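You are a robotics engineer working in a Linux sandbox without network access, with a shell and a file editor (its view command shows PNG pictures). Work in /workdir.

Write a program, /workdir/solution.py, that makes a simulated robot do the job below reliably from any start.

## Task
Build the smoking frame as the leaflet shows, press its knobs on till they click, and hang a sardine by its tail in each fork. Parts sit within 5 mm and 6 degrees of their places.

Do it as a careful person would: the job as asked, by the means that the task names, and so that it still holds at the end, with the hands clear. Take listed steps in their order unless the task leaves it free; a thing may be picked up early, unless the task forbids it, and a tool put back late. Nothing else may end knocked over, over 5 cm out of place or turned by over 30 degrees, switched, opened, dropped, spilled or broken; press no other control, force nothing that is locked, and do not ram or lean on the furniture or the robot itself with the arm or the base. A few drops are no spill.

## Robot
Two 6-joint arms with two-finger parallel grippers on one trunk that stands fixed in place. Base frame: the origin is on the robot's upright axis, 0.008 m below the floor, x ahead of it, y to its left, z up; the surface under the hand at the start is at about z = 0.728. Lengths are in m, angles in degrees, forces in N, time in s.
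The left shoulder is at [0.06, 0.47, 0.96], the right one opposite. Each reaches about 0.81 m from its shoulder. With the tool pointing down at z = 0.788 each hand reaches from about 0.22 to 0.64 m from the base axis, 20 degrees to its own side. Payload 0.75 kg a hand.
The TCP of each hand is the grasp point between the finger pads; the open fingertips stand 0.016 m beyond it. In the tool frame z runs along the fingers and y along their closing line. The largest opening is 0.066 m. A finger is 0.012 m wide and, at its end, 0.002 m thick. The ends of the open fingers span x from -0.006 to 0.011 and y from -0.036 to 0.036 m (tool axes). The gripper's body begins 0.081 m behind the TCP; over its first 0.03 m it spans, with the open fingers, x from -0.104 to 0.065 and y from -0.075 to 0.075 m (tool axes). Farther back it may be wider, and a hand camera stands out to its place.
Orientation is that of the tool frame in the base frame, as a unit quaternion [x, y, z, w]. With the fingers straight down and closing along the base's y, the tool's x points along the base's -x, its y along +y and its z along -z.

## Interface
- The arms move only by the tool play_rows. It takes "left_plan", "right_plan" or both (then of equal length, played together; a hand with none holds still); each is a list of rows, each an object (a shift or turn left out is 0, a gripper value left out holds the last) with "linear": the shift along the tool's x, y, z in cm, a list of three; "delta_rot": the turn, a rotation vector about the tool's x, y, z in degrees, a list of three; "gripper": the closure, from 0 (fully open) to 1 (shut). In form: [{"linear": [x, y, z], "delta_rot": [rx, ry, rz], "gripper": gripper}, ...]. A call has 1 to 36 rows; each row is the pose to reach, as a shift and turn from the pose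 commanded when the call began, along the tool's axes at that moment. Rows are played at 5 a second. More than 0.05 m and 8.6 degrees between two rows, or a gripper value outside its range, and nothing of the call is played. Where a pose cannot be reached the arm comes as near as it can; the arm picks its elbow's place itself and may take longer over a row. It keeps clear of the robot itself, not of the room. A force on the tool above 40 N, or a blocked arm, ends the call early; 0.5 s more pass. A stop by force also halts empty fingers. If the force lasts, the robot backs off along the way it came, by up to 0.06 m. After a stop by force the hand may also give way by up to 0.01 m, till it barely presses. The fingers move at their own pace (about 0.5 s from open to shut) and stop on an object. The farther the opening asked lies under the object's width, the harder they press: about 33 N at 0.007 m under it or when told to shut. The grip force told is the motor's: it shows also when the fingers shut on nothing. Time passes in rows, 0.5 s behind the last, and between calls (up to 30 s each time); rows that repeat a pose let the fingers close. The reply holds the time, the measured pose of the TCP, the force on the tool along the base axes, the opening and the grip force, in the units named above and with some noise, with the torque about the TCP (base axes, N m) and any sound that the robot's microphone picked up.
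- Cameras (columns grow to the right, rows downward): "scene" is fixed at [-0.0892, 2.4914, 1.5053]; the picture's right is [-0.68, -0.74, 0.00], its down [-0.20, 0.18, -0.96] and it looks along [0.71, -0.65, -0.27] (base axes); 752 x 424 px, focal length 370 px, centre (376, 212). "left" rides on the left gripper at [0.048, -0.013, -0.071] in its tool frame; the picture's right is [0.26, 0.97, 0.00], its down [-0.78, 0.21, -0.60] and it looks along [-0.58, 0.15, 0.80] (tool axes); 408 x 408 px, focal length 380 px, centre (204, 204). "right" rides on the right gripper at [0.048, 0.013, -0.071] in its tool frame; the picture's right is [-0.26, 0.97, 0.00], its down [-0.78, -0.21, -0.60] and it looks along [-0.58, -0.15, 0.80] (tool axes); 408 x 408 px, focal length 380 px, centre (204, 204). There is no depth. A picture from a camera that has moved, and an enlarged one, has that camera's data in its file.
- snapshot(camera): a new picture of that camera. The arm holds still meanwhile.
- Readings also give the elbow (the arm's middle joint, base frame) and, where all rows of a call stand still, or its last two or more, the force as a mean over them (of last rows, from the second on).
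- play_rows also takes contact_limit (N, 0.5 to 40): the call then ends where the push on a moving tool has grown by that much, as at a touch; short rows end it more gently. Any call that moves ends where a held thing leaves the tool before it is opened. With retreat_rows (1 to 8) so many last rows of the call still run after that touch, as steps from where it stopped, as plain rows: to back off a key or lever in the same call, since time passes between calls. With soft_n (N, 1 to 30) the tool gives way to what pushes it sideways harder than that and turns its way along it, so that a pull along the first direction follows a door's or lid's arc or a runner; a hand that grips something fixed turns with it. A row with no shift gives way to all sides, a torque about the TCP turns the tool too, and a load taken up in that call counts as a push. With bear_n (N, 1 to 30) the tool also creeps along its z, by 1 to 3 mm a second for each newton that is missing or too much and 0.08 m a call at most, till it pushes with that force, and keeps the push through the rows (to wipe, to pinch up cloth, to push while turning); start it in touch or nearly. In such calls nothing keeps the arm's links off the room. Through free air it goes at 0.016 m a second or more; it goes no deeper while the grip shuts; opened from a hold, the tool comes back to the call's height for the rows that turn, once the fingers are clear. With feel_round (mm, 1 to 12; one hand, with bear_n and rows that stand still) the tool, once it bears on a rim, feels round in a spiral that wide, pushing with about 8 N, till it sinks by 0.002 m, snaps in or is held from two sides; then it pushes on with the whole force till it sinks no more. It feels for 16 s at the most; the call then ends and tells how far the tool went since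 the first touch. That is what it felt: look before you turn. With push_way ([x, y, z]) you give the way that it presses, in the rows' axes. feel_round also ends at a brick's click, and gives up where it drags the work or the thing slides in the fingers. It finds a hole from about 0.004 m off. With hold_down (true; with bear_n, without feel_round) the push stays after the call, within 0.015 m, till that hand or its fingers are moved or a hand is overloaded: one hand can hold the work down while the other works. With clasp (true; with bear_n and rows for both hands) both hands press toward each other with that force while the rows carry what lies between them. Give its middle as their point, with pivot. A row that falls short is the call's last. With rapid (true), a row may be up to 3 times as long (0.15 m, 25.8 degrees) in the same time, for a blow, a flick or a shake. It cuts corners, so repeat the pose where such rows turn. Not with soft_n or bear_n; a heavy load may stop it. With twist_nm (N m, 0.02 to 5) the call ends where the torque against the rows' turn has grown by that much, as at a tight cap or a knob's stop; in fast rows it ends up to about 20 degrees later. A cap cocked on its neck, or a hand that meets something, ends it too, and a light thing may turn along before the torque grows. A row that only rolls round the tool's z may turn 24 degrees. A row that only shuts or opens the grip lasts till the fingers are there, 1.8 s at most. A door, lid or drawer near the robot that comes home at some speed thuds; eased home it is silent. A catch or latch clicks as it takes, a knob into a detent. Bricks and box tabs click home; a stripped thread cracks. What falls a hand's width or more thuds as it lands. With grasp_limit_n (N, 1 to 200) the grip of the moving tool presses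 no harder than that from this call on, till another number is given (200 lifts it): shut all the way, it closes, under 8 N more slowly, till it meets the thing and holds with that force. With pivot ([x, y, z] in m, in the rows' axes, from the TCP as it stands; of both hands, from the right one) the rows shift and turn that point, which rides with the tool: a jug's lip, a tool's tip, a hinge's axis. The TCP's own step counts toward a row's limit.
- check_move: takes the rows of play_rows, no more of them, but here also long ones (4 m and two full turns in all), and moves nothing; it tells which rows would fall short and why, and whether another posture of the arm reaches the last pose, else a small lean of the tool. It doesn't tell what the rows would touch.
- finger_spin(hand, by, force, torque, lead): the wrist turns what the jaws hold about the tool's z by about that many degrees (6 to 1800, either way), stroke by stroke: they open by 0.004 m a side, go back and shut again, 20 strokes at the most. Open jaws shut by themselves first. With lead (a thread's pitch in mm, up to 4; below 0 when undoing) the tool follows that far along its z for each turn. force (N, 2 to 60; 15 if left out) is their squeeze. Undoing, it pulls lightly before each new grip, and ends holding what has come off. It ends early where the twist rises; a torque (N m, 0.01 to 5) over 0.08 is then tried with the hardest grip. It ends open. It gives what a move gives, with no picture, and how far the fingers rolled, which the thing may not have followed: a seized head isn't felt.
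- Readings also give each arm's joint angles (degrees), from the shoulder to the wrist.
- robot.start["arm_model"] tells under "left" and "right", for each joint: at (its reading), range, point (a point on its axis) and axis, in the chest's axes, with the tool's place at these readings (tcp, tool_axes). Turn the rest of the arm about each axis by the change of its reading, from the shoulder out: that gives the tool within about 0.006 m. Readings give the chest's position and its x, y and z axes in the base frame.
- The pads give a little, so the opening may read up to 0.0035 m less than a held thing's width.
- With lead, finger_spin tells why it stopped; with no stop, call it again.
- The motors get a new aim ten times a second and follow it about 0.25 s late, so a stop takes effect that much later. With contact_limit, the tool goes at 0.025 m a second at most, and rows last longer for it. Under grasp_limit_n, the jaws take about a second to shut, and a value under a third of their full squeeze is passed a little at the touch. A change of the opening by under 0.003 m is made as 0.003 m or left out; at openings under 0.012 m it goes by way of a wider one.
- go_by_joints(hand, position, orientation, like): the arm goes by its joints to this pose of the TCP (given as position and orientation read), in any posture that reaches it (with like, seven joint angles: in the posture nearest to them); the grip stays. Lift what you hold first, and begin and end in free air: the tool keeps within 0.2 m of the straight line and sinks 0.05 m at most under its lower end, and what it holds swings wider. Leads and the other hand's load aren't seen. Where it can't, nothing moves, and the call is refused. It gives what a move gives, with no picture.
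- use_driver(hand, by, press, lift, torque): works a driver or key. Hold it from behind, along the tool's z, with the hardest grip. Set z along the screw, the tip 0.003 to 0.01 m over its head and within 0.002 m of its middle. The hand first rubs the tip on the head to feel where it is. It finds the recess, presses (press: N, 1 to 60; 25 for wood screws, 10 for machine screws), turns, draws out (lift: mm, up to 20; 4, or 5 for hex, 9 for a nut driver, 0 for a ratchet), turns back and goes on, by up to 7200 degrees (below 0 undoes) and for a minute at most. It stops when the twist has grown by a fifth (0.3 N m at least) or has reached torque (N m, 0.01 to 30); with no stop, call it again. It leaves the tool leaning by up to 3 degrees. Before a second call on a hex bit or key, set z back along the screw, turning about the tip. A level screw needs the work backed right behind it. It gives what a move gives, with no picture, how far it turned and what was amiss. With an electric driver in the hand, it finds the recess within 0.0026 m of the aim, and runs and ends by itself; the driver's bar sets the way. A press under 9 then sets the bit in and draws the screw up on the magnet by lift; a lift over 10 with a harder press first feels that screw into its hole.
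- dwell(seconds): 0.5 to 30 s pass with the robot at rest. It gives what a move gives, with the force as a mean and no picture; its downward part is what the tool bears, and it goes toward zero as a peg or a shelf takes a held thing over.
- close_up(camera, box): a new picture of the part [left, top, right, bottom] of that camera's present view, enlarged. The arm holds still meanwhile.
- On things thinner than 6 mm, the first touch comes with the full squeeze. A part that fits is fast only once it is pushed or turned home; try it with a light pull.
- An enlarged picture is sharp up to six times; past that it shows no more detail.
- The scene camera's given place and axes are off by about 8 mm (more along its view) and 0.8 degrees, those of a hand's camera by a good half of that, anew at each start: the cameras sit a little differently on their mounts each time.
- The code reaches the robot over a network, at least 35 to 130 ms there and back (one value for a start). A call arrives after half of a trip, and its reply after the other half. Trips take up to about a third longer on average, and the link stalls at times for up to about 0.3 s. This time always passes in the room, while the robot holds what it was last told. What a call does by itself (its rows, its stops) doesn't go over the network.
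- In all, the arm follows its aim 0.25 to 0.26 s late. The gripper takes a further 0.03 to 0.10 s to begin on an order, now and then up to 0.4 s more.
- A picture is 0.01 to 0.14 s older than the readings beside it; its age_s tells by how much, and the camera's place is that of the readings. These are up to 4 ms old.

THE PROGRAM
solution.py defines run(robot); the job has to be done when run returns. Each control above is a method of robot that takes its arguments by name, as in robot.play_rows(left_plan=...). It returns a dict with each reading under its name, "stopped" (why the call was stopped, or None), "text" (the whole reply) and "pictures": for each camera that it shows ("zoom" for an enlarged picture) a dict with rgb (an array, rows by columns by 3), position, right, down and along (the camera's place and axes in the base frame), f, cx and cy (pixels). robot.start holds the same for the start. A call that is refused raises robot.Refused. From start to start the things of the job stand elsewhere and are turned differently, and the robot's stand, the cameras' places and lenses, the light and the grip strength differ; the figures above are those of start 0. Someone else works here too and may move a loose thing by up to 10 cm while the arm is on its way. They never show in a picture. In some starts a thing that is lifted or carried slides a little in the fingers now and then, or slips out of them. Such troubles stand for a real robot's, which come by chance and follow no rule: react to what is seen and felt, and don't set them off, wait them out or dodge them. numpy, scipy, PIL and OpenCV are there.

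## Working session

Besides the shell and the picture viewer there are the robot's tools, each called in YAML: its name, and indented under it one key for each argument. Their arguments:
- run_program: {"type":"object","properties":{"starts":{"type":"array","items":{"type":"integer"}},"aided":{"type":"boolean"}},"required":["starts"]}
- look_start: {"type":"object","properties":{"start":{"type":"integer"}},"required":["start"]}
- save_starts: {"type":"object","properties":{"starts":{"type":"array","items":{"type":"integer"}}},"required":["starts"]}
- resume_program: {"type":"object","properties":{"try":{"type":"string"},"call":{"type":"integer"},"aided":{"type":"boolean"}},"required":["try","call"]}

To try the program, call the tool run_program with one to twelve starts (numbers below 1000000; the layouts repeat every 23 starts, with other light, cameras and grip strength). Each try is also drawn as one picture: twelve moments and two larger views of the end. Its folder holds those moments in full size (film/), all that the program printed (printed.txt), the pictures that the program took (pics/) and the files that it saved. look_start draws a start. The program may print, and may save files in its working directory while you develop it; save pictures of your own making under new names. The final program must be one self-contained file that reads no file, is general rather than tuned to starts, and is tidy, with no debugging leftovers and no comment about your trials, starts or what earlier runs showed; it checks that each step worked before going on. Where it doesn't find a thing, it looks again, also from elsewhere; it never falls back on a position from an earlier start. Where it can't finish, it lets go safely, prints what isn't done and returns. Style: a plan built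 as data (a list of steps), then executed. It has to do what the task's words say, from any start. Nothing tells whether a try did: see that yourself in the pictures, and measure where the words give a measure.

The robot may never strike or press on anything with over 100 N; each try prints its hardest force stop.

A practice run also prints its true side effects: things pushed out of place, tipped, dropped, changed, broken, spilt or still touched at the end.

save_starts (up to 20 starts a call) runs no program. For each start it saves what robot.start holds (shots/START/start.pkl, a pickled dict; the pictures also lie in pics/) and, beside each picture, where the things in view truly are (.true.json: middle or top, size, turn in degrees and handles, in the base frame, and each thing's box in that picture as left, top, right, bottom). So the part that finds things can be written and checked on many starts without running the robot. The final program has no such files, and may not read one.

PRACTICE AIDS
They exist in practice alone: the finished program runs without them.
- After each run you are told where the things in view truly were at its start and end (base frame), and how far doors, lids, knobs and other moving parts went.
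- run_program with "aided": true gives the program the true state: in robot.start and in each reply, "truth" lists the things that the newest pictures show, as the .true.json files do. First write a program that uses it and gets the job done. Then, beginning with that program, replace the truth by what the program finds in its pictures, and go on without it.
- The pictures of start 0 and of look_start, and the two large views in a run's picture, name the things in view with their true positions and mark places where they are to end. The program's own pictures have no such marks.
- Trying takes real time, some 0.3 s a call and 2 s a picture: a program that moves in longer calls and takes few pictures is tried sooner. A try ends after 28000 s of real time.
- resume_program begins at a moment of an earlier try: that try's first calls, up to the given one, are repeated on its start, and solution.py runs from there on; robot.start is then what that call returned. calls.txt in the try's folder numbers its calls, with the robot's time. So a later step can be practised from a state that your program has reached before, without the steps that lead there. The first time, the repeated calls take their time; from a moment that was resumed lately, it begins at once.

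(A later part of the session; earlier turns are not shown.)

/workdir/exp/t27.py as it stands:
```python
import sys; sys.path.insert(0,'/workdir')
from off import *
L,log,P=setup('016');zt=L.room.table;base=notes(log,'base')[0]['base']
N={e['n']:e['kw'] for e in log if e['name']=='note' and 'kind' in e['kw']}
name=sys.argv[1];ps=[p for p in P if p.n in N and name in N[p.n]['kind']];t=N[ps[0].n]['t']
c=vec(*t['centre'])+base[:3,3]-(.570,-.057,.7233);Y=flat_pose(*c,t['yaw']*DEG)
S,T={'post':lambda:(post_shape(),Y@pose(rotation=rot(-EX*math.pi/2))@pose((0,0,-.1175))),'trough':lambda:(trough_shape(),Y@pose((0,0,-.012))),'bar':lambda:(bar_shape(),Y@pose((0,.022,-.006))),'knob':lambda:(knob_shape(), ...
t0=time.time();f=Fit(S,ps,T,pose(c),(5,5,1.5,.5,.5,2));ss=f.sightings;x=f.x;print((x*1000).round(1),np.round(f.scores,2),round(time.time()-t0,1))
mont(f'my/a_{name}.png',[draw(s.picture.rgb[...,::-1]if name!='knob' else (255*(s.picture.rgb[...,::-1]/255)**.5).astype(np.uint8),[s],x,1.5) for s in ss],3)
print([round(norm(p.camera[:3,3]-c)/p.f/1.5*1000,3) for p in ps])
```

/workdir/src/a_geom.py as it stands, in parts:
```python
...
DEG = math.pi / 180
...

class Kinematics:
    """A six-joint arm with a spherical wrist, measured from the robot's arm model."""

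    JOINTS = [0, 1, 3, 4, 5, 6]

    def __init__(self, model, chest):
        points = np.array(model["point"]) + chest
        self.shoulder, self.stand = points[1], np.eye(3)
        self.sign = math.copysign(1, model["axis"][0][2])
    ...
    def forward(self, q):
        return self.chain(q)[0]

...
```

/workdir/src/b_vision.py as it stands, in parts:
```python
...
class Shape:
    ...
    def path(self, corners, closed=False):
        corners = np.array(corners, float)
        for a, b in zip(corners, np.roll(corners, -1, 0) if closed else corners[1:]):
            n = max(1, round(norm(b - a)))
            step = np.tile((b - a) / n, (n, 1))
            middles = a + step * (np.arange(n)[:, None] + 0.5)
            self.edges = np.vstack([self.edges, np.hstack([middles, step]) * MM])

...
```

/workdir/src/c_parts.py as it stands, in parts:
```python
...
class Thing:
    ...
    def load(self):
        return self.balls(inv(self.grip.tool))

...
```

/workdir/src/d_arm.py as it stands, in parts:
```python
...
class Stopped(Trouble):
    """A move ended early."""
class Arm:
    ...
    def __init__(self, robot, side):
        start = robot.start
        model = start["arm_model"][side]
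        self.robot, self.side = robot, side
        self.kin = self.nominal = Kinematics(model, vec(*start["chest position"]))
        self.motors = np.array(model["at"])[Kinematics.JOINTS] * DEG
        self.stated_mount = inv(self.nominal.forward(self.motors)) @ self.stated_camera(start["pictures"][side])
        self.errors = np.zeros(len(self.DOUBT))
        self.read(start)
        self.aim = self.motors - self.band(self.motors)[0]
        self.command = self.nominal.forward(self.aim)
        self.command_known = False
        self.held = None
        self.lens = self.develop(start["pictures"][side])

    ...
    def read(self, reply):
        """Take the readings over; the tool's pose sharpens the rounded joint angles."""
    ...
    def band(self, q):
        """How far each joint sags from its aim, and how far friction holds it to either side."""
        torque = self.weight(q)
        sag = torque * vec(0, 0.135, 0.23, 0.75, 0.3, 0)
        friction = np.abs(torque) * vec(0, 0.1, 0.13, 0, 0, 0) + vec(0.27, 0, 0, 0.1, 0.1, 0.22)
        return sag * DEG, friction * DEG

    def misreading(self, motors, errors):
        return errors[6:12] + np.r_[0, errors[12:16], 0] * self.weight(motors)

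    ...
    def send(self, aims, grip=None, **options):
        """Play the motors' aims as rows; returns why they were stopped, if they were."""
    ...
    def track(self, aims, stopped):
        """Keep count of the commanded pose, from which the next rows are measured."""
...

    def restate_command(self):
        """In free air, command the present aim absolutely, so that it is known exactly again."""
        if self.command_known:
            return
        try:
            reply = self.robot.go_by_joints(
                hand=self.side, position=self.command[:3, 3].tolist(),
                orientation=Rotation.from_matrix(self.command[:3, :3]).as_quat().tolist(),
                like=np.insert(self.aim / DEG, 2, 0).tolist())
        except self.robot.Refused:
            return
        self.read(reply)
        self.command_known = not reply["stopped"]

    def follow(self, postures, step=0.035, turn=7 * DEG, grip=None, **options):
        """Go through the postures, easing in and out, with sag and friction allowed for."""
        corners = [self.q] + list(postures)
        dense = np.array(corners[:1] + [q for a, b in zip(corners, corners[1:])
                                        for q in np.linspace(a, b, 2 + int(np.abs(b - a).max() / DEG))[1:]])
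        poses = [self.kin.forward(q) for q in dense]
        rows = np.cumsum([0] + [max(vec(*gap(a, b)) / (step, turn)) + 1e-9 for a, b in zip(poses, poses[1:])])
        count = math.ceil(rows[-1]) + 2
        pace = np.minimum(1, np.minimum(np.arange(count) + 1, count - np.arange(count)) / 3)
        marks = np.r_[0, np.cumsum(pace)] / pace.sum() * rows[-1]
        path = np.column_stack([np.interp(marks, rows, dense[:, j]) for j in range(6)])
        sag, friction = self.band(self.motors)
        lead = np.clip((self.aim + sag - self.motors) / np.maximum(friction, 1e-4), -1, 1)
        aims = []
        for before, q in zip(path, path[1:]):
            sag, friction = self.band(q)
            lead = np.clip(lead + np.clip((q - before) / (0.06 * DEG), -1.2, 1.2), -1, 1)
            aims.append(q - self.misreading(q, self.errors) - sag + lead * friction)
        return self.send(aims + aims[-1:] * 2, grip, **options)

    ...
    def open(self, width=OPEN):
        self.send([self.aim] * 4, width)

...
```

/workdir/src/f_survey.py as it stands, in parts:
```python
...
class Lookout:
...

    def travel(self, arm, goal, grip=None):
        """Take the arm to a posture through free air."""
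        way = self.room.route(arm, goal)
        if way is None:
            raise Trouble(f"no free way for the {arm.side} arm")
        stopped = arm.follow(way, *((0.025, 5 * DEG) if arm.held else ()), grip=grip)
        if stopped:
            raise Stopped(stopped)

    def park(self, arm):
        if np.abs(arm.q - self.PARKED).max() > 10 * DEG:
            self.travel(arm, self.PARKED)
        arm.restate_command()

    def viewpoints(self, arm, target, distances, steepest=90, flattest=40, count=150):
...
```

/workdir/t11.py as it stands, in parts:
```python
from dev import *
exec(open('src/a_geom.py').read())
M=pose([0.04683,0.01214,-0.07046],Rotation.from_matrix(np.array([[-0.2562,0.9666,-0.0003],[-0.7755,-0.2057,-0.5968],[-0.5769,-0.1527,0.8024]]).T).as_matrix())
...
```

View /workdir/runs/016_start8/film.png

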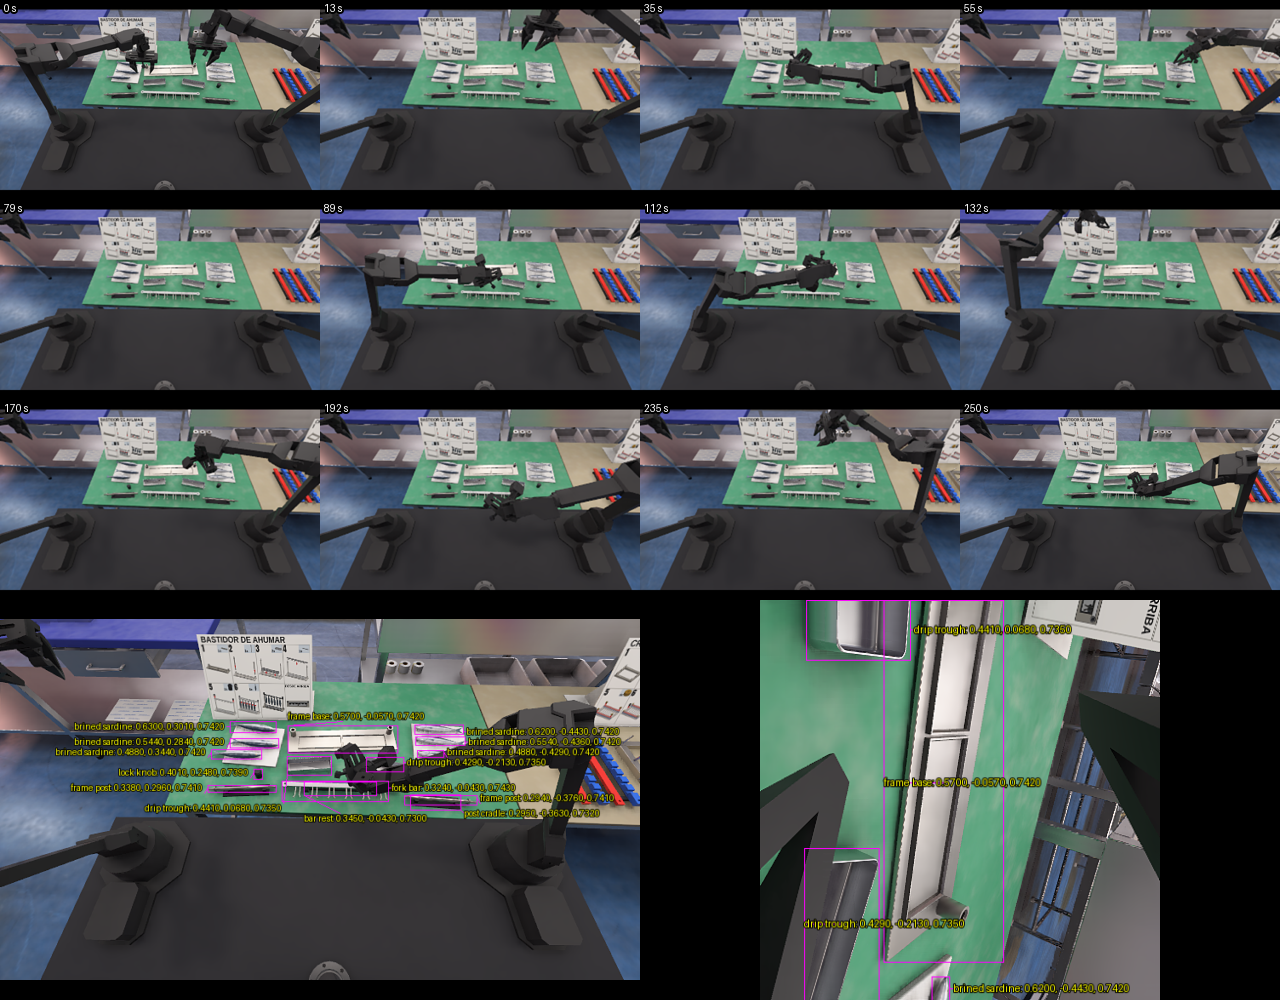

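```bash
cd /workdir && cat exp/t28.py | head -60; cat exp/t29.py | head -80; python3 -c "
import pickle
S=pickle.load(open('my/starts.pkl','rb'));print(type(S), list(S)[:5]); 
for t in S[8]: print({k:v for k,v in t.items() if k in('name','centre','size','yaw','tilt')})
"
```

```text
import sys; sys.path.insert(0,'/workdir')
from off import *
L,log,P=setup('015');_,pics=load('015');pics=[p for p in pics if p['cam']!='scene']
N={e['n']:e['kw'] for e in log if e['name']=='note' and 'kind' in e['kw']}
last=None
for p,d in zip(P,pics):
    if p.arm.side=='right' and (last is None or abs(p.motors-last).max()>.02):
        print(p.n,N.get(p.n,{}).get('kind'),(p.motors/DEG).round(),p.arm.weight(p.motors).round(2),p.camera[:3,3])
    last=p.motors
L,log,P=setup('014_start7');E,base=pickle.load(open('my/cal_014_start7.pkl','rb'))
print(sorted(np.round([p.arm.weight(p.motors)[1] for p in P if p.arm.side=='right'],1))[:8])
exec(open('exp/t27.py').read().split('t0=time')[0])
def knob(g):
    s=Shape();s.turned([(g[0],0),(g[0],g[1]),(14,g[2]),(14,g[3]),(g[4],31)],rings=range(5));return s
XS=[-93.5,-88,-78,-62,-44,-26,-8,12,32,48,63]
def sardine(g):
    s=Shape();G=list(zip(XS[:-1]+[g[11]],g[:11]))
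    for (a,ra),(b,rb) in zip(G,G[1:]): s.cone((a,0,0),(b,0,0),ra,rb,flat=0.53,solid=False)
    s.path([(g[11],g[10],0),(93.5,g[12],0),(g[13],0,0),(93.5,-g[12],0),(g[11],-g[10],0)]);return s
def bar(g):
    s=bar_shape();s.rounds=s.rounds[:16]
    for x,side in itertools.product((np.arange(6)-2.5)*g[0],(1,-1)):
        s.cone((x+side*g[1],-8,g[2]),(x+side*g[1],-g[3],g[4]),g[5],g[5],solid=False);s.cone((x+side*g[1],-g[3],g[4]),(x+side*g[6],-55,g[7]),g[5],g[5],solid=False)
    return s
def post(g):
    s=Shape();s.turned([(g[0],0),(6,g[1]),(6,g[2]-4),(10,g[2]-4),(10,g[2]),(4,g[2]),(4,235-g[3]),(g[4],235)],rings=(0,3,4,7));return s
def base_(g):
    s=Shape();s.path([(x*g[0],y*g[1],7) for x,y in((-1,-1),(1,-1),(1,1),(-1,1))],closed=True)
    for sd in(1,-1):
        s.turned([(g[2],7),(g[2],g[3]),(g[4],g[3])],rings=range(3),at=(sd*190,g[5]))
        lo=[np.array([(sd*g[12]+x*hx,g[11]+y*hy,z) for x,y in((-1,-1),(1,-1),(1,1),(-1,1))]) for hx,hy,z in((g[6],g[7],7),(g[8],g[9],g[10]),(g[13],g[14],7))]
        for l in lo:s.path(l,closed=True)
        for k in range(4): s.solid([l[j] for l in lo for j in(k-1,k)])
    return s
if len(sys.argv)>2:
    L,log,P=setup(sys.argv[2]);E,T=pickle.load(open(f'my/cal_{sys.argv[2]}.pkl','rb'));c=T[:3,3]
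    for a in L.arms: e=E[a.side];a.learn(np.r_[e[:16],e[20:]])
    ps=sorted([p.arm.register(p) for p in P[4:] if p.arm.steady(p.motors)],key=lambda p:norm(p.camera[:3,3]-c))[:24]
mk,g={'knob':(knob,[12,19,21,27,10]),'sardine':(sardine,[1.2,5.5,10.5,15,17.5,18,17,14,10,6.8,3.8,63,17.5,79]),'bar':(bar,[58,7.3,4.5,45,7.5,1.8,12.2,9]),'post':(post,[4.6,1.5,211,5,1.5]),'base':(base_,[209.6,54.6,11,37,7.5,31,82,29,84,31,13,-11,86,83.5,30.5])}[name]
g=vec(*g);f=Fit(mk(g),ps,T,pose(c),(3,3,1.5,.5,.5,2));T=f.pose;n=len(g)
cams=sorted({tuple(p.camera[:3,3].round(2)) for p in ps});ci=[cams.index(tuple(p.camera[:3,3].round(2))) for p in ps]
y=np.r_[g,np.zeros(6+2*len(cams))]
def plc(y,k): return pose(rotation=rot(np.r_[y[n+6+2*ci[k]:n+8+2*ci[k]]*.002,0]))@inv(ps[k].camera)@T@twist(y[n:n+6]*np.repeat((MM,.01),3))
from scipy.spatial import cKDTree
for w in((3,2,1.5,1.2,1.2) if len(sys.argv)<3 else (1.2,.9,.7)):
    sh=mk(y[:n]);ss=[Sighting(p,sh,lambda x,k=k:plc(y,k)) for k,p in enumerate(ps)]
    for s in ss:s.measure(None,int(2.5*w+2))
    def trav(z):
        sh=mk(z[:n]);out=[]
        for k,s in enumerate(ss):
            M=plc(z,k);X,D=sh.outline(inv(M)[:3,3]);j=cKDTree(np.c_[X,unit(D)*.002]).query(np.c_[s.points,s.d])[1]
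            out.append(((s.picture.pixels(apply(M,X[j]))-s.at)*s.normal).sum(1))
        return np.concatenate(out)
    for k,s in enumerate(ss):
        X,D=sh.outline(inv(plc(y,k))[:3,3]);s.d=unit(D[cKDTree(X).query(s.points)[1]])*.002
    J=slopes(trav,y,np.ones(len(y)));off=np.vstack([s.offsets for s in ss]);st=np.vstack([s.strength for s in ss]);d=np.zeros(len(y));J[np.abs(J).max(1)>60]=0
    for _ in range(5):
        m=off-(J@d)[:,None];o=st*np.exp(-.5*(m/w)**2);o/=o.sum(1,keepdims=True)+.15
        d+=np.linalg.solve(J.T@(J*o.sum(1)[:,None])+10*np.eye(len(y)),J.T@(o*m).sum(1)-10*(y+d-np.r_[g,np.zeros(len(y)-n)]))
    y=y+d
print(name,y[:n].round(2),y[n:].round(1),np.mean(np.concatenate([s.support(None,1.5) for s in ss])))
<class 'dict'> [3, 75, 56, 87, 64]
{'name': 'frame base', 'centre': [0.57, -0.057, 0.742], 'size': [0.42, 0.11, 0.037], 'yaw': -88.0, 'tilt': 0}
{'name': 'frame post', 'centre': [0.338, 0.296, 0.741], 'size': [0.02, 0.02, 0.235], 'yaw': 3.0, 'tilt': 90}
{'name': 'drip trough', 'centre': [0.441, 0.068, 0.735], 'size': [0.16, 0.054, 0.024], 'yaw': -85.0, 'tilt': 0}
{'name': 'frame post', 'centre': [0.294, -0.376, 0.741], 'size': [0.02, 0.02, 0.235], 'yaw': 175.0, 'tilt': 90}
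{'name': 'drip trough', 'centre': [0.429, -0.213, 0.735], 'size': [0.16, 0.054, 0.024], 'yaw': -104.0, 'tilt': 0}
{'name': 'fork bar', 'centre': [0.324, -0.043, 0.743], 'size': [0.404, 0.069, 0.011], 'yaw': -92.0, 'tilt': 0}
{'name': 'brined sardine', 'centre': [0.488, 0.344, 0.742], 'size': [0.187, 0.036, 0.019], 'yaw': 86.0, 'tilt': 1}
{'name': 'brined sardine', 'centre': [0.544, 0.284, 0.742], 'size': [0.187, 0.036, 0.019], 'yaw': 82.0, 'tilt': 1}
{'name': 'brined sardine', 'centre': [0.63, 0.301, 0.742], 'size': [0.187, 0.036, 0.019], 'yaw': 78.0, 'tilt': 1}
{'name': 'brined sardine', 'centre': [0.488, -0.429, 0.742], 'size': [0.187, 0.036, 0.019], 'yaw': -93.0, 'tilt': 1}
{'name': 'brined sardine', 'centre': [0.554, -0.436, 0.742], 'size': [0.187, 0.036, 0.019], 'yaw': -98.0, 'tilt': 1}
{'name': 'brined sardine', 'centre': [0.62, -0.443, 0.742], 'size': [0.187, 0.036, 0.019], 'yaw': -95.0, 'tilt': 1}
{'name': 'lock knob', 'centre': [0.401, 0.248, 0.739], 'size': [0.028, 0.028, 0.031], 'yaw': -108.0, 'tilt': 0}
{'name': 'lock knob', 'centre': [0.415, -0.393, 0.739], 'size': [0.028, 0.028, 0.031], 'yaw': -121.0, 'tilt': 0}
{'name': 'bar rest', 'centre': [0.345, -0.043, 0.73], 'size': [0.248, 0.036, 0.014], 'yaw': -92.0, 'tilt': 0}
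{'name': 'post cradle', 'centre': [0.337, 0.284, 0.732], 'size': [0.16, 0.044, 0.018], 'yaw': -87.0, 'tilt': 0}
```

```bash
cd /workdir && python3 - <<'EOF'
import re
def sub(f,a,b,n=1):
    s=open(f).read(); assert a in s,(f,a); open(f,'w').write(s.replace(a,b,n))
f='src/d_arm.py'
s=open(f).read()
i=s.index('    def restate_command'); j=s.index('    def follow')
s=s[:i]+'''    def by_joints(self, aim):
        """In free air, command an aim absolutely; this also gets through the straight wrist."""
        T = self.nominal.forward(aim)
        try:
            reply = self.robot.go_by_joints(
                hand=self.side, position=T[:3, 3].tolist(), like=np.insert(aim / DEG, 2, 0).tolist(),
                orientation=Rotation.from_matrix(T[:3, :3]).as_quat().tolist())
        except self.robot.Refused:
            return self.send(list(np.linspace(self.aim, aim, 8)[1:]))
        self.read(reply)
        self.command_known = True
        self.track([self.aim, aim], reply["stopped"])
        return reply["stopped"]

    def go(self, postures, grip=None):
        """Go through postures in free air."""
        pace = (0.025, 5 * DEG) if self.held else ()
        for bent, run in itertools.groupby(filled([self.q] + postures), lambda q: abs(q[4]) > 12 * DEG):
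            run = list(run)
            for leg in [run] if bent else np.array_split(run, 1 + len(run) // 20):
                stopped = self.follow(leg, *pace, grip=grip) if bent else self.by_joints(self.aim_for(leg[-1]))
                if stopped:
                    raise Stopped(stopped)
        if np.abs(self.q - postures[-1]).max() > 8 * DEG:
            raise Stopped("the arm came to another posture")
        if not self.command_known:
            self.by_joints(self.aim)

    def aim_for(self, q, lead=0):
        sag, friction = self.band(q)
        return q - self.misreading(q, self.errors) - sag + lead * friction

'''+s[j:]
s=s.replace('''        corners = [self.q] + list(postures)
        dense = np.array(corners[:1] + [q for a, b in zip(corners, corners[1:])
                                        for q in np.linspace(a, b, 2 + int(np.abs(b - a).max() / DEG))[1:]])
''','''        dense = filled([self.q] + list(postures))
''')
s=s.replace('''            sag, friction = self.band(q)
            lead = np.clip(lead + np.clip((q - before) / (0.06 * DEG), -1.2, 1.2), -1, 1)
            aims.append(q - self.misreading(q, self.errors) - sag + lead * friction)
''','''            lead = np.clip(lead + np.clip((q - before) / (0.06 * DEG), -1.2, 1.2), -1, 1)
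            aims.append(self.aim_for(q, lead))
''')
open(f,'w').write(s)
sub('src/a_geom.py','''class Kinematics:''','''def filled(postures):
    """The postures with more between them, a degree apart at most."""
    return np.array(postures[:1] + [q for a, b in zip(postures, postures[1:])
                                    for q in np.linspace(a, b, 2 + int(np.abs(b - a).max() / DEG))[1:]])


class Kinematics:''')
sub('src/f_survey.py','''        stopped = arm.follow(way, *((0.025, 5 * DEG) if arm.held else ()), grip=grip)
        if stopped:
            raise Stopped(stopped)
''','''        arm.go(way, None if arm.held else arm.OPEN)
''')
sub('src/f_survey.py','def travel(self, arm, goal, grip=None):','def travel(self, arm, goal):')
sub('src/f_survey.py','''            self.travel(arm, self.PARKED)
        arm.restate_command()
''','''            self.travel(arm, self.PARKED)
''')
sub('src/f_survey.py','''                arm.restate_command()
''','')
EOF
grep -n "go_by_joints" -A1 runs/016_start8/calls.txt | head -8; python3 - <<'EOF'
import sys; sys.path.insert(0,'/workdir')
from off import *
log,pics=load('016')
for e in log[:8]:
    if e['reply']: print(e['name'],repr(e['reply'].get('text'))[:900]);print()
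print(log[0]['reply']['arm_model']['left']['range'])
EOF
```

```text
2:2 3.3 s go_by_joints
3-3 3.4 s snapshot
--
5:5 7.5 s go_by_joints
6-6 7.5 s snapshot
start 'time_s: 0.0\nleft_position: [0.3344, 0.1136, 0.9744]\nleft_orientation: [0.003, 1.0, 0.01, -0.007]\nleft_wrist_force: [0.5, -0.7, 0.3]\nleft_ft_torque: [-0.01, 0.03, 0.0]\nleft_width: 0.066\nleft_grip_force: 0.1\nleft_joint angles: [52.4, 20.0, 0.0, 79.2, 0.0, 82.2, 52.1]\nleft_elbow: [0.1569, 0.345, 1.2219]\nright_position: [0.3128, -0.1657, 1.0589]\nright_orientation: [-0.002, 1.0, -0.01, -0.006]\nright_wrist_force: [-0.1, -0.9, -0.1]\nright_ft_torque: [0.0, 0.01, -0.01]\nright_width: 0.066\nright_grip_force: 0.1\nright_joint angles: [50.3, 7.9, 0.0, 80.2, -0.1, 93.2, 50.1]\nright_elbow: [0.124, -0.3931, 1.2491]\nchest position: [-0.0001, -0.0003, 0.96]\nchest axes: [[1.0, 0.0, 0.0], [0.0, 1.0, 0.0], [0.0, 0.0, 1.0]]\nhead pan, tilt: [1.2, 59.6]'

play_rows "time_s: 2.6\nleft_position: [0.3213, 0.1875, 1.1328]\nleft_orientation: [0.128, 0.989, -0.078, 0.019]\nleft_wrist_force: [0.0, -0.4, -2.4]\nleft_mean force: [0.07, -0.35, -2.29]\nleft_ft_torque: [-0.03, -0.07, 0.06]\nleft_width: 0.066\nleft_grip_force: 0.0\nleft_joint angles: [44.2, 1.7, 0.0, 74.5, 5.9, 96.7, 30.5]\nleft_elbow: [0.1089, 0.422, 1.258]\nright_position: [0.313, -0.1656, 1.0588]\nright_orientation: [-0.002, 1.0, -0.01, -0.006]\nright_wrist_force: [1.4, 0.7, 0.9]\nright_mean force: [0.77, 0.65, 0.58]\nright_ft_torque: [-0.04, 0.07, 0.04]\nright_width: 0.066\nright_grip_force: 0.1\nright_joint angles: [50.3, 7.9, 0.0, 80.2, -0.1, 93.1, 50.1]\nright_elbow: [0.124, -0.3931, 1.2491]\nleft joints allow a turn about the tool's z of: [200.0, -140.0]\nchest position: [-0.0001, -0.0003, 0.96]\nchest axes: [[1.0, 0.0, 0.0], [0.0, 1.0, 0.0], [0.0, 0.0,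 1.0]]\nhead pan, tilt: [1.2, 59.6

go_by_joints 'time_s: 3.3\nleft_position: [0.3213, 0.1872, 1.1347]\nleft_orientation: [0.128, 0.988, -0.08, 0.02]\nleft_wrist_force: [-0.8, -0.4, -1.4]\nleft_ft_torque: [0.05, 0.01, 0.02]\nleft_width: 0.066\nleft_grip_force: 0.1\nleft_joint angles: [44.2, 1.7, 0.0, 74.1, 6.0, 96.8, 30.5]\nleft_elbow: [0.1089, 0.422, 1.258]\nright_position: [0.313, -0.1656, 1.0588]\nright_orientation: [-0.002, 1.0, -0.01, -0.006]\nright_wrist_force: [1.3, 0.6, 1.1]\nright_ft_torque: [-0.02, 0.05, 0.01]\nright_width: 0.066\nright_grip_force: 0.0\nright_joint angles: [50.3, 7.9, 0.0, 80.2, -0.1, 93.1, 50.1]\nright_elbow: [0.124, -0.3931, 1.2491]\nchest position: [-0.0001, -0.0003, 0.96]\nchest axes: [[1.0, 0.0, 0.0], [0.0, 1.0, 0.0], [0.0, 0.0, 1.0]]\nhead pan, tilt: [1.2, 59.6]'

snapshot 'taken'

play_rows "time_s: 6.7\nleft_position: [0.321, 0.1868, 1.1348]\nleft_orientation: [0.129, 0.988, -0.081, 0.02]\nleft_wrist_force: [-0.3, -0.8, -0.8]\nleft_mean force: [0.24, -0.99, -1.33]\nleft_ft_torque: [0.05, 0.01, 0.04]\nleft_width: 0.066\nleft_grip_force: 0.1\nleft_joint angles: [44.2, 1.7, 0.0, 74.1, 6.1, 96.8, 30.5]\nleft_elbow: [0.1089, 0.422, 1.258]\nright_position: [0.3196, -0.1883, 1.1307]\nright_orientation: [-0.125, 0.989, 0.079, 0.017]\nright_wrist_force: [-0.6, 0.1, -3.2]\nright_mean force: [-0.34, 0.12, -2.75]\nright_ft_torque: [-0.02, -0.06, -0.09]\nright_width: 0.066\nright_grip_force: 0.0\nright_joint angles: [44.1, 1.3, 0.0, 75.4, 6.2, 96.3, 30.7]\nright_elbow: [0.108, -0.4242, 1.2592]\nright joints allow a turn about the tool's z of: [140.0, -200.0]\nchest position: [-0.0001, -0.0003, 0.96]\nchest axes: [[1.0, 0.0, 0.0], [0.0, 1.0, 0.0], [0.0, 0.0, 1.0]]\nhead pan, tilt: [1.2,

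go_by_joints 'time_s: 7.5\nleft_position: [0.321, 0.1867, 1.1348]\nleft_orientation: [0.129, 0.988, -0.081, 0.02]\nleft_wrist_force: [0.8, 0.0, -1.5]\nleft_ft_torque: [0.06, 0.03, 0.05]\nleft_width: 0.066\nleft_grip_force: 0.1\nleft_joint angles: [44.2, 1.7, 0.0, 74.1, 6.1, 96.8, 30.5]\nleft_elbow: [0.1089, 0.422, 1.258]\nright_position: [0.3197, -0.1883, 1.1342]\nright_orientation: [-0.125, 0.989, 0.082, 0.019]\nright_wrist_force: [-0.8, 0.2, -2.1]\nright_ft_torque: [0.0, -0.01, -0.05]\nright_width: 0.066\nright_grip_force: 0.1\nright_joint angles: [44.1, 1.3, 0.0, 74.7, 6.2, 96.7, 30.7]\nright_elbow: [0.108, -0.4242, 1.2592]\nchest position: [-0.0001, -0.0003, 0.96]\nchest axes: [[1.0, 0.0, 0.0], [0.0, 1.0, 0.0], [0.0, 0.0, 1.0]]\nhead pan, tilt: [1.2, 59.6]'

snapshot 'taken'

play_rows "time_s: 12.6\nleft_position: [0.2747, 0.5271, 1.2098]\nleft_orientation: [-0.129, 0.968, 0.027, 0.214]\nleft_wrist_force: [1.9, -0.1, 2.8]\nleft_mean force: [1.84, -0.7, 2.6]\nleft_ft_torque: [-0.06, -0.03, 0.06]\nleft_width: 0.066\nleft_grip_force: 0.0\nleft_joint angles: [-15.0, -34.7, 0.0, 94.6, 0.1, 95.2, 0.2]\nleft_elbow: [-0.0569, 0.4391, 1.2411]\nright_position: [0.3207, -0.1889, 1.1351]\nright_orientation: [-0.125, 0.989, 0.081, 0.022]\nright_wrist_force: [1.0, 1.6, -0.4]\nright_mean force: [0.82, 0.93, -0.82]\nright_ft_torque: [0.0, 0.04, 0.01]\nright_width: 0.066\nright_grip_force: 0.2\nright_joint angles: [44.1, 1.2, 0.0, 74.7, 5.9, 96.5, 30.7]\nright_elbow: [0.107, -0.424, 1.259]\nleft joints allow a turn about the tool's z of: [170.0, -170.0]\nchest position: [-0.0001, -0.0003, 0.96]\nchest axes: [[1.0, 0.0, 0.0], [0.0, 1.0, 0.0], [0.0, 0.0, 1.0]]\nhead pan, tilt: [1.2, 59.

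[[-175.0, 175.0], [-104.0, 70.0], [0.0, 0.0], [2.0, 178.0], [-175.0, 175.0], [-105.0, 126.0], [-175.0, 175.0]]
```

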